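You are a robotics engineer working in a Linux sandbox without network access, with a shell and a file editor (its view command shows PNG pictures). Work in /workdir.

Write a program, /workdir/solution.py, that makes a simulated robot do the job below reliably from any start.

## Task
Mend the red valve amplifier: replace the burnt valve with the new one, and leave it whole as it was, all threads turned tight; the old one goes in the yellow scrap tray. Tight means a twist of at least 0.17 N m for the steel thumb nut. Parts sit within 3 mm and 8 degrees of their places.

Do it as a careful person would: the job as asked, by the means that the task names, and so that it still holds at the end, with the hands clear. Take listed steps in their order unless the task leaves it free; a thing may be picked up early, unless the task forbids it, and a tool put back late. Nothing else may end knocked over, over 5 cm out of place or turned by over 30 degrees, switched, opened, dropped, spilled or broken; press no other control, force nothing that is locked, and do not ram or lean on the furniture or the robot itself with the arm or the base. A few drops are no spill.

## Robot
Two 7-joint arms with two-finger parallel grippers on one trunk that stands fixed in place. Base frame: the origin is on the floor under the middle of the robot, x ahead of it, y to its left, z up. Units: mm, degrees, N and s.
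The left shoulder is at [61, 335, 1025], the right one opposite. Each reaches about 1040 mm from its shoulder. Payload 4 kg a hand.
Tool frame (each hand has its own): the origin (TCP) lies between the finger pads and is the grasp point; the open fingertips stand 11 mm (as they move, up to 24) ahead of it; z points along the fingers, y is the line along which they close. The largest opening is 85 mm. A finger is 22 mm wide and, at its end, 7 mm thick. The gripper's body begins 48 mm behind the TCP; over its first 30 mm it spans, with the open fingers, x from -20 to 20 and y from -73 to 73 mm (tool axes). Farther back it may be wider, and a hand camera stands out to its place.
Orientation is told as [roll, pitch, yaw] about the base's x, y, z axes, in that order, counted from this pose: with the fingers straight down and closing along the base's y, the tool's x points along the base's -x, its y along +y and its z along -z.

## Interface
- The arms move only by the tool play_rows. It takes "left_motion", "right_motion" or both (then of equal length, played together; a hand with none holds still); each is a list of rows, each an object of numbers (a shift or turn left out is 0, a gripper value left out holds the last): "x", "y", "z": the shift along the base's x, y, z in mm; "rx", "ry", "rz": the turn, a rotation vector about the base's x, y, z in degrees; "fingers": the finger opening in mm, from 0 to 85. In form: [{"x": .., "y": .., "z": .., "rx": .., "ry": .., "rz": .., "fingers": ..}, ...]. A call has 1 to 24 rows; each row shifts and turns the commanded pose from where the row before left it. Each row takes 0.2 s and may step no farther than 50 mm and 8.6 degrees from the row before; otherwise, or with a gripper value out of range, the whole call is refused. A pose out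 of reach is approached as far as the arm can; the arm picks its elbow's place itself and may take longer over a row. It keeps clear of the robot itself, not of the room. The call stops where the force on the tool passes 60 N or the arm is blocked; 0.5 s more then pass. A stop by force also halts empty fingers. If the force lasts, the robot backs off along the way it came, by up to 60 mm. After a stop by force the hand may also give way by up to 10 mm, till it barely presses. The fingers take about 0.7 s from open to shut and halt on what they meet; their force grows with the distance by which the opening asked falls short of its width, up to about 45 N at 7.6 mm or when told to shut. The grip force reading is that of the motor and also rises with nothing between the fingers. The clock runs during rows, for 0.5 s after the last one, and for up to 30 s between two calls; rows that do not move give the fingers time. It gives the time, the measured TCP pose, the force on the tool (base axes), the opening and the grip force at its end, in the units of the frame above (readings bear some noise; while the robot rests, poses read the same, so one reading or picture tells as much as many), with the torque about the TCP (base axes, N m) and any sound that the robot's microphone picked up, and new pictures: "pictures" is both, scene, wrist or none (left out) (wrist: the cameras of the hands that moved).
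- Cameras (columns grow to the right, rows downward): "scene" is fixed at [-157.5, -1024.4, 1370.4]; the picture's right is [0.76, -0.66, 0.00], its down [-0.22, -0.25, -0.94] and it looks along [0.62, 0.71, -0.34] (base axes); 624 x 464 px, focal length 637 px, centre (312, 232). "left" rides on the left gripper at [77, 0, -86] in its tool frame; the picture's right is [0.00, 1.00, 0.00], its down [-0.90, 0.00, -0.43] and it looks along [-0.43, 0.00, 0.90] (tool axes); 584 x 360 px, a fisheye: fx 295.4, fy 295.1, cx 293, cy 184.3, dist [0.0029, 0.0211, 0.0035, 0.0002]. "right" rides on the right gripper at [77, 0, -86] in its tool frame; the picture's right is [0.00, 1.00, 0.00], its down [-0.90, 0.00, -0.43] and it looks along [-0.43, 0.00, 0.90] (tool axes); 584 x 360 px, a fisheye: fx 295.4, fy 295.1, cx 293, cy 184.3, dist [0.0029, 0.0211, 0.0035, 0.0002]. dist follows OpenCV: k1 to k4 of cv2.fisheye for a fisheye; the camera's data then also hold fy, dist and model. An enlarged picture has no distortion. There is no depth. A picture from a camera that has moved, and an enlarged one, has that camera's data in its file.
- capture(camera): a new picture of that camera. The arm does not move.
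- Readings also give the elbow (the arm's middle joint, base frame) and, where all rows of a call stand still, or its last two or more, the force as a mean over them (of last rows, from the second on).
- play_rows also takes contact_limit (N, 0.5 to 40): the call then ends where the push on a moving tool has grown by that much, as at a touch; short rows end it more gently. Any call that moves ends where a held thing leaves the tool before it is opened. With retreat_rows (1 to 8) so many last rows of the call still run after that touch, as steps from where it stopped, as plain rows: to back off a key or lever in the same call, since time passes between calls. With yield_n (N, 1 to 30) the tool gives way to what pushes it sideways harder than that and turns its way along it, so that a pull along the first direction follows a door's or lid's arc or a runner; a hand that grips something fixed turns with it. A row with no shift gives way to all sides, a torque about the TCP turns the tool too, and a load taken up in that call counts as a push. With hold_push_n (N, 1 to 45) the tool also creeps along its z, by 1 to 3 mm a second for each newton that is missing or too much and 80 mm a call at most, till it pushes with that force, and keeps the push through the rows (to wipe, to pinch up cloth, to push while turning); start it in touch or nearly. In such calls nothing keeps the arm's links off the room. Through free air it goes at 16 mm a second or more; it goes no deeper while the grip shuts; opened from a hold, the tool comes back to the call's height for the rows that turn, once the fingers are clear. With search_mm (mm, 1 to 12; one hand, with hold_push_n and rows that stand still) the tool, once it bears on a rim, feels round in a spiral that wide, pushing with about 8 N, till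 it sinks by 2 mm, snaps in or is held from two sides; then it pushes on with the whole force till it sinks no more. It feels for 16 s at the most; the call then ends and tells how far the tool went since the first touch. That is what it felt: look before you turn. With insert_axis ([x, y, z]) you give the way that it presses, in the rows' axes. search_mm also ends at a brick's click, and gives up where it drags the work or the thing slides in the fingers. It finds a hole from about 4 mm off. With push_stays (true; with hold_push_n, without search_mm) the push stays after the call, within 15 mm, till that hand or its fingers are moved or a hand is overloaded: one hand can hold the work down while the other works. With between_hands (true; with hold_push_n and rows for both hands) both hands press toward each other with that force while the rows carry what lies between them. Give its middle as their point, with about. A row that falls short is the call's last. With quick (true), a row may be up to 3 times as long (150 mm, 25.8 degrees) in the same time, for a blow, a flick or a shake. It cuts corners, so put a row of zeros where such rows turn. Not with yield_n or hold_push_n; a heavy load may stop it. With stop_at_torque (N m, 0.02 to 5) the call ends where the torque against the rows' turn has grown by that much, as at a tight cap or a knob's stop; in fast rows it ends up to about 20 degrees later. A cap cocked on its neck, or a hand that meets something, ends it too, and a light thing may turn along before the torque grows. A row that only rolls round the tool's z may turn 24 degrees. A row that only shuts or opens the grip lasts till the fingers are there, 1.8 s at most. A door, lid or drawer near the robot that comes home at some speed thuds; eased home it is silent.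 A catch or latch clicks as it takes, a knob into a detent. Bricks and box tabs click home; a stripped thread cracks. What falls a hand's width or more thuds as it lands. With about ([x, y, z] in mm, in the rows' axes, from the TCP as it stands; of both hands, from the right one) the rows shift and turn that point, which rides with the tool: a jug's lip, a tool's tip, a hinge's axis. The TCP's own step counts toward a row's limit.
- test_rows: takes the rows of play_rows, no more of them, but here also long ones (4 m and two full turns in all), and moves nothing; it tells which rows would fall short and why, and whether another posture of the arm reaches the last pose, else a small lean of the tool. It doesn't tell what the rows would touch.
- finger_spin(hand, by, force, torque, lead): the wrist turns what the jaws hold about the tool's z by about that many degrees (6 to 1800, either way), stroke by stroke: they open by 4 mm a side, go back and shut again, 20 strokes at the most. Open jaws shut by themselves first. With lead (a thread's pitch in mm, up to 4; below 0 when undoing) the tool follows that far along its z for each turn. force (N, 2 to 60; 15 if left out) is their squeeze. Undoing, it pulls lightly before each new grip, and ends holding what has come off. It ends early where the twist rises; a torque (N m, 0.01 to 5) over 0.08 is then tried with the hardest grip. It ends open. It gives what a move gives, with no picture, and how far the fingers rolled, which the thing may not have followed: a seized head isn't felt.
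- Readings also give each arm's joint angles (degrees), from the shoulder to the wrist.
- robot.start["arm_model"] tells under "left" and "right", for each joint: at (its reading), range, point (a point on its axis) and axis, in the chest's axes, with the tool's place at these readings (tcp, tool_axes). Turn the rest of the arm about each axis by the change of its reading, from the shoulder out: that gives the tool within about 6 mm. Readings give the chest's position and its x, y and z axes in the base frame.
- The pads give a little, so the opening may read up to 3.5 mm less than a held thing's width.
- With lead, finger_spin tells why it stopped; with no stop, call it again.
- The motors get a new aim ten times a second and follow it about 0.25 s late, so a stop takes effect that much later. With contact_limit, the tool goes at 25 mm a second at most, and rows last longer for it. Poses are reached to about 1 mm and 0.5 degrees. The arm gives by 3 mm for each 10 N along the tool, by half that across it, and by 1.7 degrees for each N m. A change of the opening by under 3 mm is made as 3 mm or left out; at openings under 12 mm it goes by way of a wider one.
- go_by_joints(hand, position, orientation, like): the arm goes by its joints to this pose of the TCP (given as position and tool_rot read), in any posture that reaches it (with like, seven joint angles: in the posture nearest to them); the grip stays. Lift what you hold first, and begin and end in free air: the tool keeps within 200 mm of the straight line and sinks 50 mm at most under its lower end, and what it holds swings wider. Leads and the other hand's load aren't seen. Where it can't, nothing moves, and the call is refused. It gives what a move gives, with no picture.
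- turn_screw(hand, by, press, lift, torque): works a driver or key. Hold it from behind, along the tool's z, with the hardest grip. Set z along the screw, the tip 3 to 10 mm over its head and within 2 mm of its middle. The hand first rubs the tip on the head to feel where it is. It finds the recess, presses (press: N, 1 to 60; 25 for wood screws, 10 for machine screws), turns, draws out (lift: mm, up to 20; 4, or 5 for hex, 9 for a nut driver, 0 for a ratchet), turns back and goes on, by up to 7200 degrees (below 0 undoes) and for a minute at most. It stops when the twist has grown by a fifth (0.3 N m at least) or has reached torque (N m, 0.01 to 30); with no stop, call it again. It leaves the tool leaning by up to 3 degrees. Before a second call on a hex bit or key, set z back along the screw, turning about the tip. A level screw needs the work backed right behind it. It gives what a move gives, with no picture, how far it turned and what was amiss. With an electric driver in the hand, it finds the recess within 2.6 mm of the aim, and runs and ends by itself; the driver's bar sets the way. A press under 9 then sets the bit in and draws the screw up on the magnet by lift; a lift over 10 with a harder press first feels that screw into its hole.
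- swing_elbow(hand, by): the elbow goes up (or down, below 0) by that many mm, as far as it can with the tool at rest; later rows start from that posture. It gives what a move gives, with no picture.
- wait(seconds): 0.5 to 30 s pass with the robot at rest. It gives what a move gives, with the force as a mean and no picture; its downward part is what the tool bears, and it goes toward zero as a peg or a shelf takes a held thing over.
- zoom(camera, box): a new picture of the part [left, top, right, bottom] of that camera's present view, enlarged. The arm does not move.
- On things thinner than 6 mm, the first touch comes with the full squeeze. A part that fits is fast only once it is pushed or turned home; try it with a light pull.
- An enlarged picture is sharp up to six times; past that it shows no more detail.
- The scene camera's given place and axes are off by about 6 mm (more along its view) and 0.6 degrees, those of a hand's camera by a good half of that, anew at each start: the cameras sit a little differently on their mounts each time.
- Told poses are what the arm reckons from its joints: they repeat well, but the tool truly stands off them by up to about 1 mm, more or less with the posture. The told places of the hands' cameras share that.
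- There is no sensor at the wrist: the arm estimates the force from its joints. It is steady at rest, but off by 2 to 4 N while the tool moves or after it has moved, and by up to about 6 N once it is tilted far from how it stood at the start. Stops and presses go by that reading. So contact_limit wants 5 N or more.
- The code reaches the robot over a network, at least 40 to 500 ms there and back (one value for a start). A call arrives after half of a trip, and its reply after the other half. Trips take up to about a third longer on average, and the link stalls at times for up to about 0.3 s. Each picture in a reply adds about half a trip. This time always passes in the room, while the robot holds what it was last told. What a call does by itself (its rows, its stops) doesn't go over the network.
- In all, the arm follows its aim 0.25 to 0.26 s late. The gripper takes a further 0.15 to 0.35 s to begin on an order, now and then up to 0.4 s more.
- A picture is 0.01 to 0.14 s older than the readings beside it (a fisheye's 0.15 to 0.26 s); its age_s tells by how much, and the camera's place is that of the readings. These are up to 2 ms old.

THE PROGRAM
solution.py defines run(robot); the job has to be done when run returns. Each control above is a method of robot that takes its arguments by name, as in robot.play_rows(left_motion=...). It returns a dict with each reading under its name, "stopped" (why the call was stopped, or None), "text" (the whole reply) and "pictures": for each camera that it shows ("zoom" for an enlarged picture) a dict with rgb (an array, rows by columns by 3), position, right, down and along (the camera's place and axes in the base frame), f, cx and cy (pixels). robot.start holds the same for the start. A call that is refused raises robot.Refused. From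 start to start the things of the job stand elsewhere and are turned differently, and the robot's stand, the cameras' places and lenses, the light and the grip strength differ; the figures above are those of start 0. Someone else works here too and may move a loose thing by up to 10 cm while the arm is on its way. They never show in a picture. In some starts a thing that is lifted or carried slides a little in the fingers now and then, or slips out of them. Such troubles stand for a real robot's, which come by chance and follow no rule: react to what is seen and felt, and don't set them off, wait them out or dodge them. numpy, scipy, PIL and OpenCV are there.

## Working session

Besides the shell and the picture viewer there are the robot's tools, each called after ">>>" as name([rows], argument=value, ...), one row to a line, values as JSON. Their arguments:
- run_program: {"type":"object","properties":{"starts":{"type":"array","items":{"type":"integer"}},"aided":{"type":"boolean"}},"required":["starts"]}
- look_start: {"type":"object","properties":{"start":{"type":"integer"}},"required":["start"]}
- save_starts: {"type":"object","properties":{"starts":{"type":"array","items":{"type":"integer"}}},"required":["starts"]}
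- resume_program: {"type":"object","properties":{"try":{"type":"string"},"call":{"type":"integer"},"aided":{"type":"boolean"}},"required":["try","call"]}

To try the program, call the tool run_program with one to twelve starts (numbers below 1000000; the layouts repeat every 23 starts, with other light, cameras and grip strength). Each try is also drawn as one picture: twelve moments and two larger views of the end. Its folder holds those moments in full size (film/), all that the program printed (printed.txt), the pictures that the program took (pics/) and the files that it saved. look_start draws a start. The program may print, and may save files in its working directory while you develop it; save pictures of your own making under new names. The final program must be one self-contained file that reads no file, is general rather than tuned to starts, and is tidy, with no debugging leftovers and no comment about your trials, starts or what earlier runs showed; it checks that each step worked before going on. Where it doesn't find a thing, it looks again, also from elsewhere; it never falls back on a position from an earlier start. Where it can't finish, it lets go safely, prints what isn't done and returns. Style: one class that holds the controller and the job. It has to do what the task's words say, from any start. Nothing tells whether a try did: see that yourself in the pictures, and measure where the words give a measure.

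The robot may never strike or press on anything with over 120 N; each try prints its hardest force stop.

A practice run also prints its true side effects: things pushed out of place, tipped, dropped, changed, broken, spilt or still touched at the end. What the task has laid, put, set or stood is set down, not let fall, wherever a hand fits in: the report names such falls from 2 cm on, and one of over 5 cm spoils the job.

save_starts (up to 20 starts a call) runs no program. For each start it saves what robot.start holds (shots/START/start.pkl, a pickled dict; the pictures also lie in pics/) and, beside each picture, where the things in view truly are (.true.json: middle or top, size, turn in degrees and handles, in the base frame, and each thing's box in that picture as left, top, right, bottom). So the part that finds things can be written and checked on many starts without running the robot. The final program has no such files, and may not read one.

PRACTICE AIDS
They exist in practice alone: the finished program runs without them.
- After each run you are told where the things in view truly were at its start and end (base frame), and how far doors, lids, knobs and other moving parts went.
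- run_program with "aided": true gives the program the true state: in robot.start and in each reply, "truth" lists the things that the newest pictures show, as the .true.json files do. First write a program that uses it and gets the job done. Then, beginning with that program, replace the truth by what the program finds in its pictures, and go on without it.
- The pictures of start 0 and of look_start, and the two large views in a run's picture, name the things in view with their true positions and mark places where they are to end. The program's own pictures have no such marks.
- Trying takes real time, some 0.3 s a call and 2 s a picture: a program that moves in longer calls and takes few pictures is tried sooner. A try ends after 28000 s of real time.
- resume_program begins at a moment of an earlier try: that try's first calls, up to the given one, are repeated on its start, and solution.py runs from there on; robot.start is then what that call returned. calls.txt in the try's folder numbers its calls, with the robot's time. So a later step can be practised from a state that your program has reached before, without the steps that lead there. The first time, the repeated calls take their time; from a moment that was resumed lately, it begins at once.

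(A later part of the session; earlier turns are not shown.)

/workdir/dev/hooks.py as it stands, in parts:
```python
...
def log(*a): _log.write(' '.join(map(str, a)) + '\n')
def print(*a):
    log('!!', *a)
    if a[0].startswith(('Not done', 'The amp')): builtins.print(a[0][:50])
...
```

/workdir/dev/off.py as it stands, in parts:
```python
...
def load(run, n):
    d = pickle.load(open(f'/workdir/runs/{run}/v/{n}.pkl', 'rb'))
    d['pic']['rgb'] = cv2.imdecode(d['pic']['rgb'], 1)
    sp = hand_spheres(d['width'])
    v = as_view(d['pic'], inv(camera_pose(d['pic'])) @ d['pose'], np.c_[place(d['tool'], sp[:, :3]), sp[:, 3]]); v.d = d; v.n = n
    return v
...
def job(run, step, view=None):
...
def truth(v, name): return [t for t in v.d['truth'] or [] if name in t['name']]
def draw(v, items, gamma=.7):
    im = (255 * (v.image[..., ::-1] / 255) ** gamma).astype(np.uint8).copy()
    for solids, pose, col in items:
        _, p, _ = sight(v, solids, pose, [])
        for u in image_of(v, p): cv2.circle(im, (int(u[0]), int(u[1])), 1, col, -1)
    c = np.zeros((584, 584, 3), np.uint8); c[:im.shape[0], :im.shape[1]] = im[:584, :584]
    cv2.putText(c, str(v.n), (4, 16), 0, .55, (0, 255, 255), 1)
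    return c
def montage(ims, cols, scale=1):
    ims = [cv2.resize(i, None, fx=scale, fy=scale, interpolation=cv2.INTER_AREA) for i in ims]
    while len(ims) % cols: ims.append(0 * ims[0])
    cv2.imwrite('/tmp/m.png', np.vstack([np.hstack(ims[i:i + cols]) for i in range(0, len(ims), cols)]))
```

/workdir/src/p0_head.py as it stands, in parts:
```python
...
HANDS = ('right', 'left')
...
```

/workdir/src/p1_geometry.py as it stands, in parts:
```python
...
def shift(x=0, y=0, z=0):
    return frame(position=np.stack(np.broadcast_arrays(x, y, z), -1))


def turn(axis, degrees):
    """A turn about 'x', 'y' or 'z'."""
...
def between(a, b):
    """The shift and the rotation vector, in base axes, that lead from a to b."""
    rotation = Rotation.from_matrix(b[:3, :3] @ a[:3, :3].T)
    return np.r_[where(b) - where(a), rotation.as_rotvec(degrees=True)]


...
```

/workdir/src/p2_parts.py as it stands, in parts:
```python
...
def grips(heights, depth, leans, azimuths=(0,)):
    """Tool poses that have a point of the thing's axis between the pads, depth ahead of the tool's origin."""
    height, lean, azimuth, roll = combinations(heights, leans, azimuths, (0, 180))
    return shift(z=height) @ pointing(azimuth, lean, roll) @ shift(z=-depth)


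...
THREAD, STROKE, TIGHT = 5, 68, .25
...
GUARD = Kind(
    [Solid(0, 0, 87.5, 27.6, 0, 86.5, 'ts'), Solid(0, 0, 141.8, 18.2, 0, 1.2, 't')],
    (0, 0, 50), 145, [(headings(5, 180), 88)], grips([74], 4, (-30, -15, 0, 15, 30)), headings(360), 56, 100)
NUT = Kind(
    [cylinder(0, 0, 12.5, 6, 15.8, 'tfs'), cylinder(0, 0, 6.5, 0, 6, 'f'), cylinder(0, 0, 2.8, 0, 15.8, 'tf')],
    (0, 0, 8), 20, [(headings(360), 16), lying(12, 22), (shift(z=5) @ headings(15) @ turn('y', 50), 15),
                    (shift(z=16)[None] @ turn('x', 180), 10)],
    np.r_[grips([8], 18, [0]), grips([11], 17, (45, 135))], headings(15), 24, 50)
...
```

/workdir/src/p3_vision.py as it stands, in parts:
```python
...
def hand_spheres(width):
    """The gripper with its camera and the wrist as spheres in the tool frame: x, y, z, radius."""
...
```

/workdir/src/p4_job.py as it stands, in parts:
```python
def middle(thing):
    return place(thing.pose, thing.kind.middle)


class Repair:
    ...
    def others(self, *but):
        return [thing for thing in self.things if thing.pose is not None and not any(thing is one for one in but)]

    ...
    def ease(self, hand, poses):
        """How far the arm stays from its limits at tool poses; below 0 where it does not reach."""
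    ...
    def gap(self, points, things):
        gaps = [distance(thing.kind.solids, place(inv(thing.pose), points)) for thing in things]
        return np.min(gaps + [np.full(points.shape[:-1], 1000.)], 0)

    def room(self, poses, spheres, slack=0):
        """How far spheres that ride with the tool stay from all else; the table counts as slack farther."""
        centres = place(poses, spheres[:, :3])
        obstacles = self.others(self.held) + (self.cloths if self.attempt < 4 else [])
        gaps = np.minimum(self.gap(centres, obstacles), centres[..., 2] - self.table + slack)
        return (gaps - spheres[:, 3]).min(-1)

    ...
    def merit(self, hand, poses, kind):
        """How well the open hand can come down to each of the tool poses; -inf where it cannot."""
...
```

```bash
cd /workdir && sed -n '/== fit_valve/,/== fit_guard/p' runs/027_start68/log.txt | grep -v "cpu 0\.[0-4]$" | cut -c1-190 | head -60; echo; sed -n '/== fit_valve/,/== fit_guard/p' runs/027_start85/log.txt | grep -v "spot" | cut -c1-190 | head -50;  sed -n '/== fit_nut .*left/,$p' runs/027_start85/log.txt | cut -c1-190 | head -8; grep "lowered left\|lowered guard" runs/027_start85/log.txt runs/027_start68/log.txt| cut -c1-150
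```

```text
== fit_valve [] t 789.3 cpu 16 wall 728
  make way for new valve
  check valve holder view 53 [0.89] at [ 647.3 -320.4  763.2] err [-0.7 -1.4  1.2] yaw 63.6/-116.0 tilt 0.0/0
  lift valve holder right strokes 0 width 56.0 force 42.5 joints [-25.  70. -63.  72.  61.  73.  27.] t 832.7
  inspect valve holder view 54 [0.93, 0.58, 0.6, 0.62, 0.62] change [ 0.8  0.   1.1  0.   0.5 -0.1] 
     was at [ 632.6 -345.8  803.5] err [-0.4 -1.8  0.5] yaw 63.2/-116.0 tilt 0.1/0 
     now at [ 633.  -345.2  802.4] err [-0.  -1.2 -0.6] yaw 63.3/-116.0 tilt 0.6/0
    stop in row 8 (right hand): touch [ 632.1 -346.   780.7] [0.5, -0.9, 2.3] 851.4
    stop in row 4 (right hand): touch [ 632.5 -346.3  780.6] [1.0, -0.8, 1.8] 853.0
  lowered valve holder -1.0 [ 632.3 -346.4  750.7] joints [-29.  68. -63.  76.  61.  72.  28.] t 853.0
  release valve holder [ 632.5 -346.4  769.7] F [1.0, -0.8, 1.8]
  made way cpu 0.5
  check new valve view 57 [0.81] at [ 683.2 -284.6  766.1] err [-0.8 -2.6  0.1] yaw -21.5/-21.0 tilt 90.0/91
  lift new valve right strokes 0 width 30.0 force 42.6 joints [-14.  68. -48.  58.  46.  72. -49.] t 881.3
  inspect new valve view 58 [0.91, 0.88, 0.69, 0.48, 0.77] change [ 1.5  0.  -0.8 -0.  -0.5  0. ] 
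     was at [612.9  -6.1 896.7] err [ 1.9 -2.1  2.7] yaw 104.6/-74.0 tilt 0.3/2 
     now at [613.   -6.5 898.2] err [ 2.  -2.5  4.2] yaw 104.6/-74.0 tilt 0.4/2
  check amplifier view 59 [0.65] at [630.3  46.4 799.2] err [ 0.3 -1.6  0.2] yaw -75.3/-75.0 tilt 0.0/0
    stop in row 8 (right hand): touch [619.2 -21.9 860.3] [0.4, -1.6, 7.4] 902.3
    stop in row 4 (right hand): touch [619.4 -21.5 858. ] [3.2, -1.3, 5.2] 904.0
    stop in row 4 (right hand): touch [619.4 -21.6 858. ] [5.8, -0.8, 4.2] 905.9
  lowered new valve 9.6 [613.9  -5.4 797.7] joints [ -20.  114. -108.   52.   29.   75.   92.] t 905.9
  felt [-1.   6.4 -0.8  0.2  0.1  3.3] F [5.2, 4.0, 11.1] dt 18
    stop in row 20 (right hand): touch [618.6 -17.  853.3] [2.3, -1.7, 5.2] 928.6
!! the new valve did not go home
  inspect new valve view 62 [0.94, 0.92, 0.45, 0.63, 0.82] change [ 0.6  0.1 -4.9  0.  -4.5 -0.1] 
     was at [614.4  -6.4 897.1] err [ 1.4 -0.4  4.1] yaw 104.5/-76.0 tilt 0.1/6 
     now at [614.9  -8.1 897.6] err [ 1.9 -2.1  4.6] yaw 104.5/-76.0 tilt 4.5/6
  inspect new valve view 63 [0.93, 0.91, 0.87, 0.39, 0.6] change [-0.2  0.1 -0.3 -0.  -0.5 -0. ] 
     was at [613.9  -5.  897.3] err [ 1.9 -3.   5.3] yaw 104.7/-76.0 tilt 0.2/2 
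     now at [614.   -4.9 897.1] err [ 2.  -2.9  5.1] yaw 104.7/-76.0 tilt 0.5/2
  check amplifier view 64 [0.62] at [630.5  46.6 799.3] err [ 0.5 -1.4  0.3] yaw -75.4/-75.0 tilt 0.0/0
    stop in row 5 (right hand): touch [618.3 -20.5 861.7] [2.1, -0.8, 6.7] 957.0
    stop in row 4 (right hand): touch [619.5 -20.5 860.8] [2.3, -0.2, 7.5] 958.9
  lowered new valve 13.8 [614.1  -5.2 797.8] joints [-20. 112. -98.  50.  14.  75. 100.] t 958.9
    stop in row 4 (right hand): it sank and bears again, or is held from two sides [618.7 -15.2 857.2] [2.9, -0.5, 5.1] 968.3
  felt [-0.8  5.3 -3.6 -2.4 -0.1 -0.3] F [2.9, -0.5, 5.1] dt 9
    stop in row 20 (right hand): touch [618.6 -15.1 856.8] [-0.1, -1.3, 6.0] 973.3
!! the new valve did not go home
!! there is no way to put the new valve down
  inspect new valve view 67 [0.79, 0.78, 0.68, 0.38, 0.49] change [ 0.6 -0.1 -2.5 -0.  -2.3  0.1] 
     was at [ 613.2 -188.2  825.5] err [ 1.2 -0.2 -0.5] yaw 13.5/73.0 tilt 89.8/94 
     now at [ 613.3 -187.9  826.5] err [1.3 0.1 0.5] yaw -120.4/73.0 tilt 92.1/94
    stop in row 9 (right hand): touch [ 617.3 -180.7  781.5] [-2.6, -0.8, 2.8] 1001.7
    stop in row 4 (right hand): touch [ 617.5 -180.8  781.5] [-1.9, -0.4, 2.3] 1003.3
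  lowered new valve 1.0 [ 589.4 -219.9  765.6] joints [  0.  51. -21.  84.  17.  42.  28.] t 1003.3
  release new valve [ 612.5 -187.9  766.6] F [-1.9, -0.4, 2.3]
    jump [ 58.   6.  36. 113.  19.  31.  -7.] [-29.  16. -68. 110.  52.  44. -37.]
  spot valve holder r90 right views [70, 71] False [0.0, 0.27, 0.27, 0.46, 0.46, 0.18, 0.18, 0.26, 0.26, 0.36, 0.36, 0.22, 0.22, 0.24, 0.24, 0.27, 0.27, 0.18, 0.18, 0.27, 0.27] at [ 631.9 -3
  check new valve view 72 [0.93] at [ 607.5 -187.4  766.5] err [ 0.5 -1.4  0.5] yaw 40.4/139.0 tilt 90.0/91
  lift new valve right strokes 0 width 29.1 force 42.5 joints [ -1.  73. -60.  58.  60.  91.   5.] t 1056.1
  inspect new valve view 73 [0.89, 0.64, 0.78, 0.41, 0.67] change [ 1.7  0.1  0.4 -0.  -0.5 -0.1] 
     was at [615.6  -4.7 897. ] err [ 1.6 -2.7  2. ] yaw 89.8/-103.0 tilt 0.4/2 
     now at [615.6  -3.6 898.5] err [ 1.6 -1.6  3.5] yaw 89.8/-103.0 tilt 0.6/2
  check amplifier view 74 [0.67] at [630.5  46.5 799.3] err [ 0.5 -1.5  0.3] yaw -75.4/-75.0 tilt 0.0/0
    stop in row 8 (right hand): touch [615.2 -22.4 854.5] [2.5, 0.3, 1.3] 1074.9
    stop in row 4 (right hand): touch [615.2 -22.3 854.5] [3.7, 0.3, 3.9] 1076.6
  lowered new valve 9.2 [614.1  -5.3 797.8] joints [ -31.  110. -102.   80.   50.   49.   66.] t 1076.6
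  felt [ 2.2  2.  -1.3  0.3  1.2  4.8] F [-3.7, 6.4, 12.8] dt 18
    heard snap 1099.1

== fit_valve [] t 703.4 cpu 15 wall 702
    jump [ -25.    6.    7.  112.  139.  -47. -131.] [-89.  18. -71. 111. -12.  38.  22.]
  grasp new valve right lean 45 camera top h 45 tool lean 45 cpu 0.0
  check new valve view 54 [0.82] at [ 577.8 -403.8  765.3] err [ 0.8  0.2 -0.7] yaw -71.4/-162.0 tilt 90.0/91
  lift new valve right strokes 0 width 30.0 force 37.3 joints [-33.  72. -17.  50. -15.  90. -44.] t 749.0
  inspect new valve view 55 [0.92, 0.9, 0.98, 0.2, 0.93] change [ 7.6 -0.   4.7 -0.   6.5 -0. ] 
     was at [ 659.9 -148.7  896.8] err [0.9 0.3 0.8] yaw -27.6/-80.0 tilt 0.3/2 
     now at [ 663.6 -150.6  898.7] err [ 4.6 -1.6  2.7] yaw -27.6/-80.0 tilt 6.2/2
  inspect new valve view 56 [0.94, 0.91, 0.94, 0.44, 0.72] change [ 0.6 -0.  -0.5 -0.   0.3 -0. ] 
     was at [ 659.7 -149.   896.5] err [ 4.7 -2.   1.5] yaw -27.6/-80.0 tilt 0.2/8 
     now at [ 659.6 -148.9  897.3] err [ 4.6 -1.9  2.3] yaw -27.6/-80.0 tilt 0.4/8
  check amplifier view 57 [0.96] at [ 697.7 -110.   798.6] err [-0.3  1.  -0.4] yaw -102.8/-103.0 tilt 0.0/0
    stop in row 6 (right hand): touch [ 647.7 -142.3  866.1] [1.4, -0.5, 1.0] 769.6
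    stop in row 4 (right hand): touch [ 647.6 -143.1  865.7] [0.4, -1.6, 0.3] 770.9
  lowered new valve 13.4 [ 659.3 -148.5  797.1] joints [ 52.  45.  31.  94.  27.  28. -84.] t 770.9
    stop in row 4 (right hand): it sank and bears again, or is held from two sides [ 653.9 -145.5  860.5] [1.3, -0.5, 1.4] 786.5
  felt [ 6.3 -2.4 -5.2 -0.2 -0.6  0.1] F [1.3, -0.5, 1.4] dt 16
    stop in row 20 (right hand): touch [ 655.3 -146.3  859.2] [1.4, -0.2, 2.9] 791.0
!! the new valve did not go home
  inspect new valve view 60 [0.92, 0.98, 0.94, 0.44, 0.92] change [-7.2  0.1 -3.6 -0.  -7.9 -0. ] 
     was at [ 659.3 -149.   896.5] err [ 4.3 -0.   2.5] yaw -12.6/-60.0 tilt 0.3/9 
     now at [ 656.9 -148.5  894.5] err [1.9 0.5 0.5] yaw -12.6/-60.0 tilt 8.2/9
  inspect new valve view 61 [0.87, 0.57, 0.94, 0.36, 0.9] change [ 6.  -0.   4.6 -0.   6.9 -0. ] 
     was at [ 659.5 -148.1  896.2] err [ 1.5 -0.1  1.2] yaw -12.9/-60.0 tilt 0.2/1 
     now at [ 662.2 -148.7  897.1] err [ 4.2 -0.7  2.1] yaw -12.9/-60.0 tilt 7.1/1
  inspect new valve view 62 [0.99, 0.98, 0.97, 0.44, 0.73] change [-1.7 -0.   1.3 -0.  -1.  -0. ] 
     was at [ 659.2 -148.4  897. ] err [ 5.2 -0.4  1. ] yaw -12.8/-60.0 tilt 0.3/7 
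     now at [ 659.3 -148.4  895. ] err [ 5.3 -0.4 -1. ] yaw -12.8/-60.0 tilt 0.8/7
  check amplifier view 63 [0.95] at [ 697.7 -110.   798.5] err [-0.3  1.  -0.5] yaw -102.7/-103.0 tilt 0.0/0
    stop in row 8 (right hand): touch [ 645.6 -145.5  865.6] [0.0, -1.1, 0.2] 814.8
    stop in row 3 (right hand): touch [ 645.7 -145.   865.8] [0.1, -1.0, 0.6] 816.0
  lowered new valve 10.4 [ 659.3 -148.4  797. ] joints [ 56.  44.  40. 105.   6.   8. -52.] t 816.0
  felt [-3.7 -5.5  0.3 -0.1 -0.6 -0.3] F [1.9, -1.1, 7.3] dt 17
    stop in row 18 (right hand): touch [ 645.7 -148.8  865.5] [1.1, -0.8, 1.9] 837.3
!! the new valve did not go home
  inspect new valve view 66 [0.9, 0.95, 0.95, 0.39, 0.84] change [-6.   0.1 -5.4 -0.  -6.6 -0. ] 
     was at [ 659.8 -148.3  895.9] err [ 0.8  4.7 -1.1] yaw 77.3/30.0 tilt 0.3/6 
     now at [ 659.1 -151.8  895.9] err [ 0.1  1.2 -1.1] yaw 77.3/30.0 tilt 6.4/6
  inspect new valve view 67 [0.96, 0.59, 0.95, 0.25, 0.94] change [ 0.2  0.1 -0.4 -0.1 -0.1 -0.1] 
     was at [ 659.  -149.1  896.5] err [-1.   1.9 -0.5] yaw 107.1/60.0 tilt 0.2/1 
     now at [ 659.1 -149.2  896.9] err [-0.9  1.8 -0.1] yaw 107.1/60.0 tilt 0.3/1
  check amplifier view 68 [0.95] at [ 697.7 -110.   798.4] err [-0.3  1.  -0.6] yaw -102.8/-103.0 tilt 0.0/0
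    stop in row 9 (right hand): touch [ 662.1 -160.3  861.9] [-1.9, -1.4, -0.7] 859.3
    stop in row 4 (right hand): touch [ 662.2 -160.   859.8] [-1.1, -1.7, -3.4] 860.6
    stop in row 4 (right hand): touch [ 662.5 -160.1  859.5] [-0.4, -1.5, -2.0] 861.9
  lowered new valve 6.0 [ 659.3 -148.4  796.9] joints [-18.  74. -48.  46.   0.  81. 102.] t 861.9
    heard snap 866.4
  release new valve [ 658.4 -147.7  836. ] F [-8.2, -3.3, 18.0]
== fit_guard [] t 869.6 cpu 18 wall 851
== fit_nut ['left thumb nut'] t 1186.4 cpu 20 wall 1184
  spot amplifier r25 left views [86, 87] True [0.89] at [ 696.8 -111.2  798.5] err [-1.2 -0.2 -0.5] yaw -103.0/-103.0 tilt 0.0/0 cpu 0.2
  spot left thumb nut r25 left views [88, 89] True [0.88] at [572.5 142.3 757. ] err [-0.5 -0.7 -1. ] yaw -120.8/-96.0 tilt 0.1/0 cpu 0.1
  make way for left thumb nut
  made way cpu 0.3
  spot left thumb nut r25 left views [90, 91] True [0.89] at [572.3 142.3 757.1] err [-0.7 -0.7 -0.9] yaw -121.7/-96.0 tilt 0.1/0 cpu 0.1
  make way for left thumb nut
  made way cpu 0.3
runs/027_start85/log.txt:  lowered left thumb nut -0.8 [572.6 143.7 749.7] joints [ 18.  49.  -2.  84.  -0.  47. -80.] t 571.2
runs/027_start85/log.txt:  lowered guard 6.7 [ 607.6 -661.3  749.7] joints [-28.  51.   2.  66.   2.  56. -31.] t 628.1
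runs/027_start85/log.txt:  lowered guard 2.1 [ 669.4 -103.7  795.5] joints [  28.   56.   20.   48.  -17.   78. -115.] t 922.2
runs/027_start68/log.txt:  lowered left thumb nut -1.6 [ 542.6 -153.   750.1] joints [ 40.  69. -18.  41.  18.  73. -22.] t 629.2
runs/027_start68/log.txt:  lowered guard -0.7 [ 752.6 -433.   750.1] joints [-30.  67. -48.  50.  34.  66.  43.] t 697.3
```

```bash
cd /workdir && cat > /tmp/v.py <<'EOF'
exec(open('/workdir/dev/off.py').read())
ims=[]
for R,n in [('027_start76',61),('027_start76',62),('027_start76',63),('027_start76',64),('027_start76',65),('027_start73',60)]:
    v=load(R,n); items=[]
    if v.d['held']: items=[(GUARD.solids,v.d['things']['guard'][0],(0,255,0))]
    ims.append(draw(v,items)); print(v.d['held'],[ (t['centre'],t['yaw'],t['tilt']) for t in truth(v,'guard')])
montage(ims,3,.9)
EOF
python /tmp/v.py; grep -h "inspect guard" runs/02[57]_start*/log.txt | cut -c16-120
```

```text
guard [([598.0, 38.0, 927.0], -75.0, 0)]
guard [([601.0, 30.0, 928.0], -75.0, 10)]
guard [([601.0, 30.0, 927.0], -75.0, 9)]
guard [([483.0, 35.0, 999.0], 35.0, 25)]
guard [([563.0, -86.0, 1000.0], 33.0, 25)]
None [([765.0, -458.0, 794.0], -150.0, 0)]
 view 37 [0.92, 0.79, 0.34, 0.2, 0.19] change [ 0.9  0.   1.7 -0.   0.9  0.2] 
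 view 61 [0.75, 0.54, 0.6, 0.16, 0.37] change [ 1.2  0.  -0.2 -0.   1.1  0.1] 
 view 45 [0.94, 0.82, 0.21, 0.45, 0.2] change [-1.1  0.   1.3 -0.1 -0.1  0. ] 
 view 69 [0.92, 0.71, 0.3, 0.46, 0.36] change [-1.6  0.   2.2  0.   0.2  0. ] 
 view 37 [0.62, 0.44, 0.41, 0.44, 0.21] change [ 2.3 -0.1 -0.6 -0.   1.3 -0.1] 
 view 61 [0.67, 0.46, 0.29, 0.5, 0.31] change [ 0.1 -0.  -1.7  0.  -0.5 -0. ] 
 view 37 [0.89, 0.76, 0.42, 0.1, 0.16] change [ 0.5  0.   0.7 -0.1  0.1  0.2] 
 view 61 [0.9, 0.76, 0.42, 0.17, 0.25] change [-0.3  0.   0.4 -0.  -0.   0.1] 
 view 169 [0.96, 0.92, 0.53, 0.2, 0.1] change [-0.5 -0.   0.8 -0.   0.   0. ] 
 view 215 [0.9, 0.51, 0.5, 0.26, 0.16] change [-1.1 -0.   0.1 -0.  -0.  -0.2] 
 view 37 [0.93, 0.63, 0.55, 0.28, 0.25] change [-1.7 -0.1  0.5 -0.1  0.3 -0.1] 
 view 65 [0.6, 0.54, 0.62, 0.43, 0.25] change [-1.8 -0.  -0.6 -0.   0.5 -0.1] 
 view 34 [0.95, 0.89, 0.53, 0.31, 0.24] change [-2.1 -0.   0.8  0.  -1.9  0.1] 
 view 67 [0.68, 0.56, 0.55, 0.18, 0.2] change [-1.8  0.   0.5 -0.  -1.4  0.1] 
 view 37 [0.8, 0.79, 0.27, 0.03, 0.23] change [ 3.4 -0.   0.8  0.   0.4 -0. ] 
 view 71 [0.89, 0.79, 0.35, 0.49, 0.22] change [ 1.5 -0.   1.1  0.  -0.3 -0.1] 
 view 77 [0.84, 0.48, 0.54, 0.31, 0.1] change [ 1.2 -0.   0.9 -0.  -0.  -0.1] 
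 view 37 [0.62, 0.56, 0.49, 0.22, 0.13] change [-4.2  0.   1.7 -0.1 -1.  -0. ] 
 view 61 [0.77, 0.44, 0.51, 0.34, 0.28] change [ 0.5  0.  -0.5 -0.   2.2  0. ] 
 view 37 [0.87, 0.46, 0.46, 0.24, 0.14] change [-0.1 -0.1  0.7 -0.  -0.6 -0.3] 
 view 61 [0.74, 0.49, 0.29, 0.42, 0.25] change [ 0.  -0.  -1.3  0.  -0.1 -0. ] 
 view 95 [0.81, 0.54, 0.5, 0.46, 0.23] change [-1.6 -0.   0.5 -0.   0.3 -0.2] 
 view 119 [0.73, 0.5, 0.21, 0.42, 0.36] change [-1.1 -0.1 -1.  -0.1 -0.1 -0.2] 
 view 37 [0.89, 0.46, 0.56, 0.2, 0.09] change [-1.1 -0.   0.4  0.  -0.1 -0.2] 
 view 65 [0.87, 0.36, 0.48, 0.33, 0.18] change [-2.1 -0.1  0.5  0.  -0.5 -0.1] 
 view 37 [0.89, 0.49, 0.37, 0.4, 0.19] change [ 0.1 -0.1  0.8  0.1 -0.3 -0.3] 
 view 65 [0.72, 0.44, 0.51, 0.39, 0.14] change [-1.5 -0.1  0.1  0.  -0.4 -0.1] 
 view 37 [0.81, 0.58, 0.44, 0.06, 0.33] change [ 1.2 -0.1  0.3  0.1 -0.6 -0.2] 
 view 65 [0.84, 0.35, 0.53, 0.31, 0.31] change [ 1.2 -0.1  1.3  0.1  0.7 -0.2] 
 view 37 [0.9, 0.51, 0.44, 0.47, 0.18] change [ 0.7  0.  -0.1 -0.   1.1  0.1] 
 view 37 [0.0, 0.84, 0.73, 0.05, 0.03] change [-1.9  0.  -4.1  0.  -4.7  0. ] 
 view 38 [0.94, 0.55, 0.84, 0.1, 0.08] change [ 0.3  0.   0.5 -0.   1.2  0. ] 
 view 66 [0.0, 0.77, 0.24, 0.18, 0.18] change [-3.9  0.  -4.5  0.  -5.9 -0. ] 
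 view 67 [0.8, 0.58, 0.74, 0.09, 0.14] change [ 0.7 -0.   0.5  0.   0.9 -0. ] 
 view 37 [0.9, 0.88, 0.32, 0.11, 0.17] change [ 0.9  0.  -0.  -0.  -0.1  0. ] 
 view 65 [0.89, 0.67, 0.35, 0.11, 0.15] change [ 0.4 -0.   0.3  0.  -0.1 -0.1] 
 view 37 [0.36, 0.53, 0.47, 0.37, 0.2] change [0. 0. 0. 0. 0. 0.] 
 view 61 [0.44, 0.59, 0.44, 0.45, 0.34] change [-12.7   0.1  -0.4  -0.   -9.7   0.1] 
 view 62 [0.62, 0.43, 0.4, 0.48, 0.45] change [ 0.7  0.  -0.2 -0.1  0.9  0. ] 
 view 34 [0.93, 0.79, 0.49, 0.23, 0.12] change [-0.2  0.   0.5 -0.1 -0.3  0. ] 
 view 67 [0.92, 0.47, 0.47, 0.33, 0.18] change [-0.1 -0.1 -0.1 -0.  -0.1 -0.2] 
 view 37 [0.93, 0.48, 0.48, 0.36, 0.21] change [-1.5 -0.  -0.2 -0.1 -0.5 -0.1] 
 view 61 [0.76, 0.47, 0.57, 0.31, 0.18] change [-1.2 -0.1 -0.3 -0.  -0.3 -0.1] 
 view 37 [0.42, 0.63, 0.37, 0.43, 0.2] change [-9.  -0.1 -0.6  0.  -7.6 -0.1] 
 view 38 [0.71, 0.41, 0.32, 0.4, 0.45] change [ 0.7 -0.1 -0.1  0.   0.9 -0.1] 
 view 74 [0.71, 0.61, 0.46, 0.25, 0.15] change [-0.9  0.   1.1  0.  -0.3 -0. ] 
```

View /tmp/m.png

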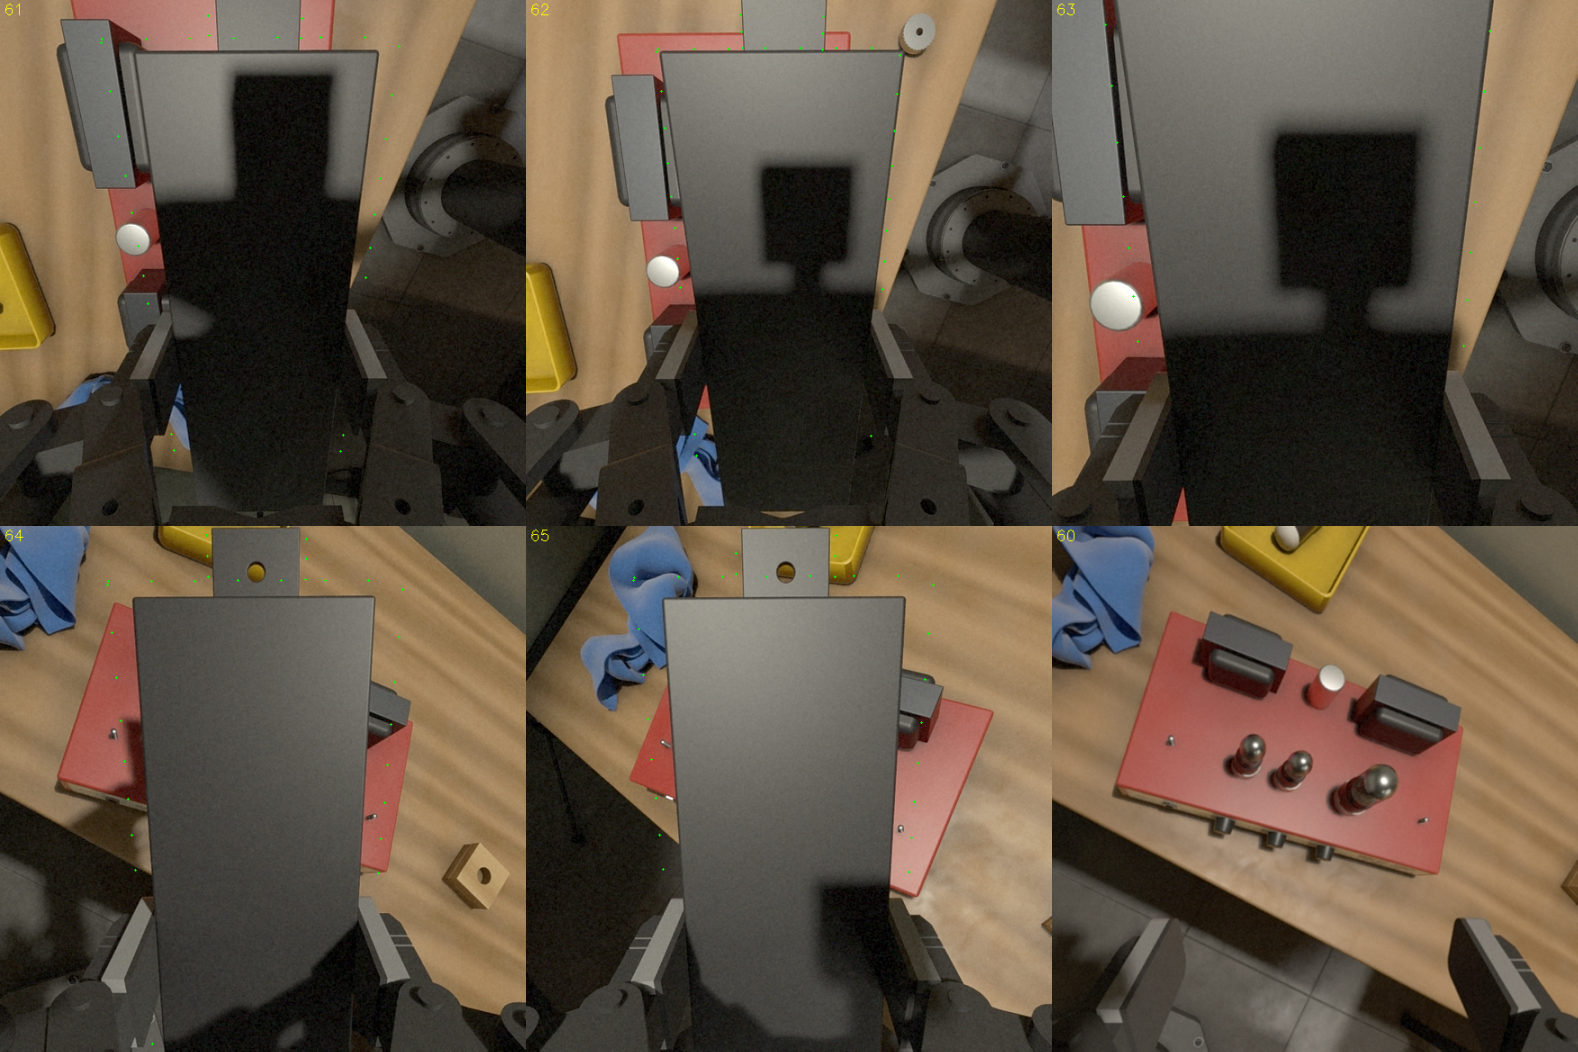

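```bash
cd /workdir && cat > /tmp/t.py <<'EOF'
import re,glob,sys,numpy as np
np.set_printoptions(precision=1,suppress=True,linewidth=200)
for name in sys.argv[1:]:
  print(name)
  for f in sorted(glob.glob('runs/02[57]_start*/log.txt')):
    L=open(f).read().split('\n')
    for i,l in enumerate(L):
        if l.startswith('  inspect') and name in l:
            g=lambda s:np.array(re.search(r'err \[(.*?)\]',s)[1].split(),float)
            t=lambda s:s.split('tilt ')[1].strip()
            try: a,b=g(L[i+1]),g(L[i+2])
            except: continue
            ch=np.array(re.search(r'change \[(.*?)\]',l)[1].split(),float)
            if name=='new valve' or np.linalg.norm(a)>3.5 or np.linalg.norm(b)>3.5:
              print(f[5:16],re.search(r'view (\d+)',l)[1],re.search(r'\[(.*?)\]',l)[1].replace('0.','.').replace(',',''),'|',a,t(L[i+1]),'->',b,t(L[i+2]).split('/')[0])
EOF
python /tmp/t.py "new valve" guard nut burnt holder
```

```text
new valve
025_start46 54 .62 .61 .64 .63 .52 | [-0.5  0.3  0. ] 0.1/1 -> [-0.4  0.4 -0.8] 1.1
025_start48 62 .81 .71 .71 .68 .48 | [-0.2 -0.4 -1.3] 0.4/1 -> [ 1.4 -0.7 -1. ] 0.9
025_start49 54 .87 .5 .63 .48 .38 | [0.7 0.1 0.4] 0.2/1 -> [ 0.8 -0.  -2. ] 1.2
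025_start51 54 .95 .84 .76 .37 .79 | [0.3 0.5 0.2] 0.2/1 -> [0.3 0.6 0.5] 0.6
025_start57 208 .88 .6 .87 .4 .41 | [ 0.4 -0.4  0.2] 0.3/2 -> [ 1.4 -0.8 -0.4] 1.1
025_start61 58 .77 .63 .64 .58 .48 | [-1.1  0.2  0.9] 0.3/1 -> [-0.6  0.   0.8] 0.3
025_start64 60 .8 .58 .68 .43 .56 | [ 0.7  1.5 -0.6] 0.3/2 -> [ 1.3  2.7 -1.3] 0.2
025_start65 59 .95 .94 .87 .36 .64 | [-0.7 -0.2 -0. ] 0.2/1 -> [-1.   0.9  2.1] 0.4
025_start65 63 .76 .9 .73 .91 .69 | [-0.6  3.4  2.1] 0.3/8 -> [-0.3  2.   1.6] 7.3
025_start65 64 .92 .89 .92 .23 .89 | [-1.   1.9  1.6] 0.4/1 -> [-1.   1.8  1.5] 0.3
025_start66 54 .87 .84 .65 .42 .36 | [ 0.1 -1.2 -0.3] 0.2/1 -> [ 0.5 -1.2 -0.3] 0.3
027_start49 54 .85 .54 .65 .41 .47 | [ 0.5 -0.3  0.7] 0.2/2 -> [ 0.2 -0.3 -1.1] 1.4
027_start54 112 .94 .84 .95 .54 .84 | [-0.7 -0.9 -1.1] 0.1/2 -> [-0.9 -2.8 -2.3] 0.7
027_start57 58 .87 .77 .87 .4 .4 | [0.7 0.  1. ] 0.2/1 -> [ 1.4 -0.2 -0.4] 0.6
027_start59 58 .77 .66 .68 .61 .35 | [ 0.3  0.5 -0. ] 0.1/2 -> [ 0.5  0.4 -0.8] 0.3
027_start65 58 .95 .97 .75 .39 .73 | [-0.   1.7  0.2] 0.2/2 -> [-0.1  1.5  1.6] 1.1
027_start68 58 .91 .88 .69 .48 .77 | [ 1.9 -2.1  2.7] 0.3/2 -> [ 2.  -2.5  4.2] 0.4
027_start68 62 .94 .92 .45 .63 .82 | [ 1.4 -0.4  4.1] 0.1/6 -> [ 1.9 -2.1  4.6] 4.5
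027_start68 63 .93 .91 .87 .39 .6 | [ 1.9 -3.   5.3] 0.2/2 -> [ 2.  -2.9  5.1] 0.5
027_start68 67 .79 .78 .68 .38 .49 | [ 1.2 -0.2 -0.5] 89.8/94 -> [1.3 0.1 0.5] 92.1
027_start68 73 .89 .64 .78 .41 .67 | [ 1.6 -2.7  2. ] 0.4/2 -> [ 1.6 -1.6  3.5] 0.6
027_start70 59 .91 .93 .94 .38 .83 | [ 0.3 -0.  -0.1] 0.0/1 -> [ 0.3 -0.6  0.6] 0.6
027_start73 58 .88 .76 .62 .52 .87 | [ 0.  -0.2  1.4] 0.2/1 -> [-0.1 -0.4  1.5] 0.7
027_start76 54 .91 .91 .7 .44 .79 | [ 0.6 -0.2 -0.2] 0.2/1 -> [0.4 0.1 1. ] 0.8
027_start79 60 .97 .57 .96 .49 .94 | [-0.3  1.1 -0.5] 0.2/2 -> [-0.2  1.9 -0.5] 1.3
027_start83 54 .91 .94 .69 .74 .58 | [ 0.5  0.3 -0.2] 0.2/0 -> [ 0.8 -1.4 -0. ] 0.0
027_start85 55 .92 .9 .98 .2 .93 | [0.9 0.3 0.8] 0.3/2 -> [ 4.6 -1.6  2.7] 6.2
027_start85 56 .94 .91 .94 .44 .72 | [ 4.7 -2.   1.5] 0.2/8 -> [ 4.6 -1.9  2.3] 0.4
027_start85 60 .92 .98 .94 .44 .92 | [ 4.3 -0.   2.5] 0.3/9 -> [1.9 0.5 0.5] 8.2
027_start85 61 .87 .57 .94 .36 .9 | [ 1.5 -0.1  1.2] 0.2/1 -> [ 4.2 -0.7  2.1] 7.1
027_start85 62 .99 .98 .97 .44 .73 | [ 5.2 -0.4  1. ] 0.3/7 -> [ 5.3 -0.4 -1. ] 0.8
027_start85 66 .9 .95 .95 .39 .84 | [ 0.8  4.7 -1.1] 0.3/6 -> [ 0.1  1.2 -1.1] 6.4
027_start85 67 .96 .59 .95 .25 .94 | [-1.   1.9 -0.5] 0.2/1 -> [-0.9  1.8 -0.1] 0.3
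guard
025_start66 37 .62 .56 .49 .22 .13 | [-0.6  0.7  8. ] 0.1/0 -> [-1.5 -2.7  6.3] 0.9
027_start70 66 .0 .77 .24 .18 .18 | [0.5 0.4 1.9] 0.3/0 -> [ 0.5 -0.7  3.6] 5.6
027_start76 37 .36 .53 .47 .37 .2 | [-0.  -0.6  6.1] 0.2/0 -> [-0.  -0.6  6.1] 0.2
027_start76 61 .44 .59 .44 .45 .34 | [ 0.6 -0.5 13.4] 0.0/0 -> [-0.9  4.6 13.2] 9.7
027_start76 62 .62 .43 .4 .48 .45 | [-2.1  7.2 11.6] 0.1/10 -> [-2.1  7.1 11.9] 0.8
027_start85 37 .42 .63 .37 .43 .2 | [-0.   0.9  6.2] 0.2/0 -> [-1.5  3.6  6.4] 7.6
027_start85 38 .71 .41 .32 .4 .45 | [-1.8  3.8  6.1] 0.2/7 -> [-1.7  3.9  6.3] 0.7
nut
025_start64 30 .9 .73 .67 .57 .64 | [ 0.1  1.  -3.4] 0.3/0 -> [ 0.   0.7 -2.9] 0.7
025_start65 33 .93 .6 .83 .44 .55 | [ 0.3  0.1 -0.5] 0.2/0 -> [ 1.4 -1.8 -2.7] 0.7
025_start65 94 .91 .65 .93 .37 .58 | [-0.5  0.3 -2.2] 0.1/1 -> [ 0.1 -1.5 -3.6] 1.0
burnt
025_start49 43 .77 .63 .53 .34 .26 | [ 1.5 -1.5  1.6] 90.3/90 -> [ 2.8 -2.5 -1. ] 89.2
025_start65 43 .8 .65 .69 .58 .17 | [-1.3  0.4 -0.5] 90.2/90 -> [ 2.5 -0.7 -2.5] 88.9
holder
```

```bash
cd /workdir && for f in runs/02[257]_start*/log.txt; do echo "$(echo $f | cut -c6-16) $(grep -h 'lowered new\|  felt\|heard\|lowered guard\|catches\|lowered .* nut' $f | sed -n '/lowered new/,$p' | sed 's/  lowered new valve \([-0-9.]*\).*/V\1/; s/  lowered guard \([-0-9.]*\).*/G\1/; s/  lowered .* nut \([-0-9.]*\).*/N\1/; s/  felt \[ *\([-0-9.]*\) *\([-0-9.]*\) *\([-0-9.]*\).*dt/f(\1,\2,\3)/; s/    heard \([a-z]*\).*/\1/; s/  catches \(.\).*/\1/' | tr '\n' ' ' | cut -c1-200)"; done | grep V
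```

```text
022_start1/ V13.5 f(-1.1,-5.9,-1.) 17 V18.4 f(-0.4,-8.3,-4.8) 17 V18.3 f(-6.,7.,0.9) 12 V3.5 V10.3 f(-0.6,-0.4,-1.2) 17 V9.9 f(-1.2,-2.1,-0.4) 17 V13.8 f(-2.1,3.3,-6.1) 17 snap G14.6 f(-0.7,-2.4,-14.2) 4 N-1.9 N-
022_start10 V6.5 snap G-2.1 N-2.0 N4.2 f(-0.9,-0.5,-6.) 3 
022_start12 V15.9 f(-1.7,-1.1,-5.6) 6 V15.9 f(-1.3,0.1,-6.2) 11 V15.8 f(-1.2,1.4,-6.9) 18 V-1.0 V12.0 f(-2.6,-2.6,-5.1) 7 snap G-3.8 N3.7 f(-2.9,0.,-6.2) 7 N0.4 
022_start14 V6.6 snap G-1.2 N4.5 f(-0.5,6.6,-5.9) 18 N4.2 f(0.2,-2.,-6.1) 5 N-1.0 
022_start16 V7.9 snap G-0.2 G-0.3 G-0.5 G5.2 f(1.2,2.,-1.) 17 N6.4 f(2.3,5.3,-0.1) 17 N-0.7 N5.1 f(1.5,-2.7,-6.4) 6 
022_start17 V10.8 f(1.5,-3.3,-5.2) 6 snap G-0.3 N4.6 f(0.8,-1.8,-6.3) 4 N-1.2 
022_start21 V6.5 snap G13.7 f(-0.2,2.2,-14.) 5 N-0.5 N-1.4 
022_start4/ V9.6 f(0.6,-2.3,-5.2) 5 snap G-0.6 N5.5 f(1.9,-0.7,-6.2) 3 N2.8 
022_start6/ V9.9 f(0.6,-3.3,-5.2) 6 snap G4.5 N-0.8 N-1.7 
022_start7/ V8.5 f(-0.4,-1.,-1.3) 6 snap G-1.4 N-1.0 N-0.9 
022_start9/ V11.0 f(2.2,-2.6,-5.1) 6 snap G0.5 N5.7 f(1.8,-1.9,-6.3) 6 N5.2 f(1.9,0.1,-6.) 4 
025_start46 V5.3 snap G0.2 N-1.2 T N0.4 T 
025_start48 V4.3 snap G-0.3 N-0.7 T N0.0 T 
025_start49 V6.9 snap G1.7 N-2.7 T 
025_start51 V6.0 snap G-1.0 N4.2 F f(-0.1,-0.1,-0.1) 5 T N-0.6 T 
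025_start57 V5.3 snap G-0.6 N-0.7 T N-0.5 T 
025_start61 V5.0 snap G0.2 N-0.7 T N5.4 F f(-0.2,0.2,-0.8) 17 T 
025_start64 V10.2 f(1.1,2.9,-5.3) 7 snap G1.7 N-1.4 T N-1.4 T 
025_start65 V13.4 f(-0.1,6.,-6.1) 17 V7.6 snap G-0.7 G-1.0 N-2.5 T N3.4 F f(0.3,-2.2,-6.4) 4 T 
025_start66 V5.0 snap G0.8 N2.2 N0.4 T N-1.7 T 
027_start49 V5.2 snap G1.1 N-1.6 T N-0.9 T 
027_start54 V6.3 snap f(0.4,1.4,-3.) 1 G0.8 N0.7 T N-0.8 T 
027_start57 V4.5 snap G-0.8 N-1.2 T N0.2 T 
027_start59 V4.1 snap G-0.9 N-0.8 T N5.0 F f(-0.1,0.,-1.2) 17 T 
027_start65 V6.8 snap G-1.2 N-1.9 T N5.8 F f(0.5,-1.7,-6.3) 4 T 
027_start68 V9.6 f(-1.,6.4,-0.8) 18 V13.8 f(-0.8,5.3,-3.6) 9 V1.0 V9.2 f(2.2,2.,-1.3) 18 snap 
027_start70 V6.4 snap G3.0 N-1.3 T N-0.2 T 
027_start73 V6.6 snap G0.3 N-1.1 T N-1.6 T 
027_start76 V6.5 snap G16.5 f(-0.5,4.5,-3.9) 9 
027_start79 V5.1 snap G0.2 N5.6 F f(1.2,1.7,-6.3) 5 T N-0.3 T 
027_start83 V6.0 snap G1.1 N-0.8 T N4.9 F f(0.9,-1.8,-6.2) 4 T 
027_start85 V13.4 f(6.3,-2.4,-5.2) 16 V10.4 f(-3.7,-5.5,0.3) 17 V6.0 snap G2.1 N-1.9 T 
```

```bash
cd /workdir && cat > /tmp/v.py <<'EOF'
exec(open('/workdir/dev/off.py').read())
v=load('027_start85',89); j=job('027_start85',8,v); nut=j.nuts[1]
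pose=j.amplifier.pose@nut.seat@shift(z=THREAD)@NUT.grips[:2]
print('guard',between(j.amplifier.pose,j.guard.pose))
for h in HANDS:
    print(h,'ease',[j.ease(h,p@turn('z',np.array([-34,0,34]))) for p in pose],'merit',j.merit(h,pose,NUT), 'room',j.room(pose,hand_spheres(36),4))
    P=nut.pose@NUT.spins@NUT.grips[0]
    print(' take',j.merit(h,P,NUT).round(1),j.ease(h,P).round(),j.room(P,hand_spheres(36),4).round(1))
print([(c.kind.solids[0].x,c.kind.solids[0].y,len(c.kind.solids)) for c in j.cloths], j.gap(middle(nut)[None],j.cloths), middle(nut))
for t in j.others(nut): print(t.name,middle(t),j.gap(middle(nut)[None],[t]))
EOF
python /tmp/v.py; grep -A6 "lowered new" runs/027_start54/log.txt | cut -c1-170; grep -B3 -A3 "holder is nowhere" runs/027_start54/log.txt | cut -c1-200; grep -m3 "spot valve holder" runs/027_start54/log.txt | cut -c1-220;  grep -B4 -A3 "met something" runs/027_start79/log.txt | cut -c1-170
```

```text
guard [0. 0. 0. 0. 0. 0.]
right ease [array([-1.43, -1.43, -1.43]), array([-1.43, -1.43, -3.09])] merit [-inf -inf] room [9.68 9.68]
 take [ 3.8  3.8  3.8  3.8  3.8  3.8  3.8  3.8  3.8  3.5  3.  -inf -inf  3.1  3.6  3.8  3.8  3.8  3.8  3.8  3.8  3.8  3.8  3.8] [ 33.  33.  33.  33.  33.  33.  33.  33.  33.  18.   3. -12.  -9.   6.  21.  33.  33.  33.  33.  33.  33.  33.  33.  33.] [5.5 5.5 5.5 5.5 5.5 5.5 5.5 5.5 5.5 5.5 5.5 5.5 5.5 5.5 5.5 5.5 5.5 5.5 5.5 5.5 5.5 5.5 5.5 5.5]
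left ease [array([9.06, 9.06, 9.06]), array([9.06, 9.06, 9.06])] merit [-inf -inf] room [9.68 9.68]
 take [ 3.9  3.9  3.6  3.1 -inf -inf -inf -inf  3.3  3.8  3.9  3.9  3.9  3.9  3.9  3.9  3.9  3.9  3.9  3.9  3.9  3.9  3.9  3.9] [52. 37. 22.  7. -8. -1. -8. -1. 14. 29. 44. 59. 74. 89. 92. 92. 92. 92. 92. 92. 92. 92. 82. 67.] [5.5 5.5 5.5 5.5 5.5 5.5 5.5 5.5 5.5 5.5 5.5 5.5 5.5 5.5 5.5 5.5 5.5 5.5 5.5 5.5 5.5 5.5 5.5 5.5]
[(np.float64(680.1438131191137), np.float64(226.21867516473355), 3), (np.float64(575.1438131191137), np.float64(258.71867516473355), 2), (np.float64(742.6438131191137), np.float64(261.21867516473355), 4)] [90.31] [572.97 143.68 756.93]
amplifier [ 702.67 -112.58  795.52] [117.84]
guard [ 668.57 -104.71  845.52] [157.47]
right thumb nut [ 640.23 -227.48  806.52] [367.79]
burnt valve [851.64 163.76 768.87] [251.96]
new valve [ 658.22 -149.53  836.52] [294.13]
valve holder [ 654.54 -360.91  769.74] [475.5]
scrap tray [854.19 167.84 771.24] [200.02]
  lowered new valve 6.3 [ 636.9 -103.1  799.1] joints [-42. 116. -97.  76.  26.  52.  90.] t 1147.3
    stop in row 4 (right hand): it sank and bears again, or is held from two sides [ 635.1 -119.6  849.3] [-1.4, -1.4, 1.4] 1153.3
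    heard snap 1153.3
  felt [ 0.4  1.4 -3.  -1.7  0.4  0. ] F [-1.4, -1.4, 1.4] dt 1
  release new valve [ 636.5 -104.9  834.8] F [-1.4, -1.4, 1.4]
== fit_guard [] t 1156.4 cpu 39 wall 1053
  spot amplifier r25 right views [114, 115] True [0.77] at [671.3 -60.4 800.4] err [ 0.3 -0.4  1.4] yaw -95.9/-96.0 tilt 0.0/0 cpu 0.2
  spot valve holder r130 left views [54, 55] False [0.22, 0.22, 0.17, 0.17, 0.26, 0.26, 0.19, 0.19, 0.17, 0.17, 0.16, 0.16] None cpu 0.5
    jump [-169.  -41. -131.   69.  -64.   73.   49.] [-27.  38. -31.  69.  -7.  50.  17.]
  spot valve holder r130 left views [56, 57] False [0.35, 0.35, 0.31, 0.31, 0.3, 0.3, 0.2, 0.2, 0.32, 0.32, 0.18, 0.18] None cpu 0.6
!! the valve holder is nowhere to be seen
    jump [-53.  21. -49.  98.  23.  50. -19.] [-53.  20. -49.  98.  23.  50. -19.]
    jump [ 29.  34.   8.  72.  25.  52. -27.] [-52.  21. -49.  97.  24.  51. -19.]
  spot amplifier r25 right views [58, 59] False [0.48, 0.46, 0.11, 0.12, 0.14, 0.16, 0.1, 0.08, 0.08, 0.06, 0.08, 0.1, 0.08] at [670.6 -59.9 799.2] err [-0.4  0.1  0.2] yaw -95.4/-96.0 tilt 0.0/0 cpu 
  spot valve holder r130 right views [18, 19] False [0.49, 0.49, 0.31, 0.31, 0.15, 0.15, 0.22, 0.22, 0.21, 0.21, 0.27, 0.27] None cpu 0.7
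  spot valve holder r130 right views [20, 21] False [0.5, 0.5, 0.28, 0.28, 0.19, 0.19, 0.22, 0.22, 0.24, 0.24, 0.25, 0.25] None cpu 0.6
  spot valve holder r130 right views [22, 23] False [0.15, 0.15, 0.14, 0.14, 0.14, 0.14, 0.16, 0.16, 0.09, 0.09, 0.08, 0.08] None cpu 0.5
  check new valve view 54 [0.88] at [ 374.  -622.3  764.7] err [ 0.  -0.3 -0.3] yaw -109.5/-25.0 tilt 90.0/91
    stop in row 9 (right hand): touch [ 366.3 -645.3  786.2] [2.3, 1.9, 2.8] 790.6
    stop in row 3 (right hand): touch [ 366.5 -644.6  782.7] [2.3, 1.3, 0.9] 791.9
    stop in row 3 (right hand): touch [ 367.1 -645.5  781.5] [1.5, -0.1, 0.9] 793.1
!! the fingers met something on their way down to the new valve
  spot amplifier r25 right views [55, 56] True [0.98] at [ 550.  -392.3  798.4] err [-0.  -0.3 -0.6] yaw -142.7/-143.0 tilt 0.0/0 cpu 0.1
  spot valve holder r90 right views [57, 58] True [0.93] at [ 297.7 -594.8  762.3] err [ 0.7 -0.8  0.3] yaw 62.9/-117.0 tilt 0.3/0 cpu 0.1
  spot new valve r25 right views [57, 58] True [0.12, 0.84] at [ 373.8 -622.4  764.8] err [-0.2 -0.4 -0.2] yaw -109.5/-25.0 tilt 90.0/91 cpu 0.0
```

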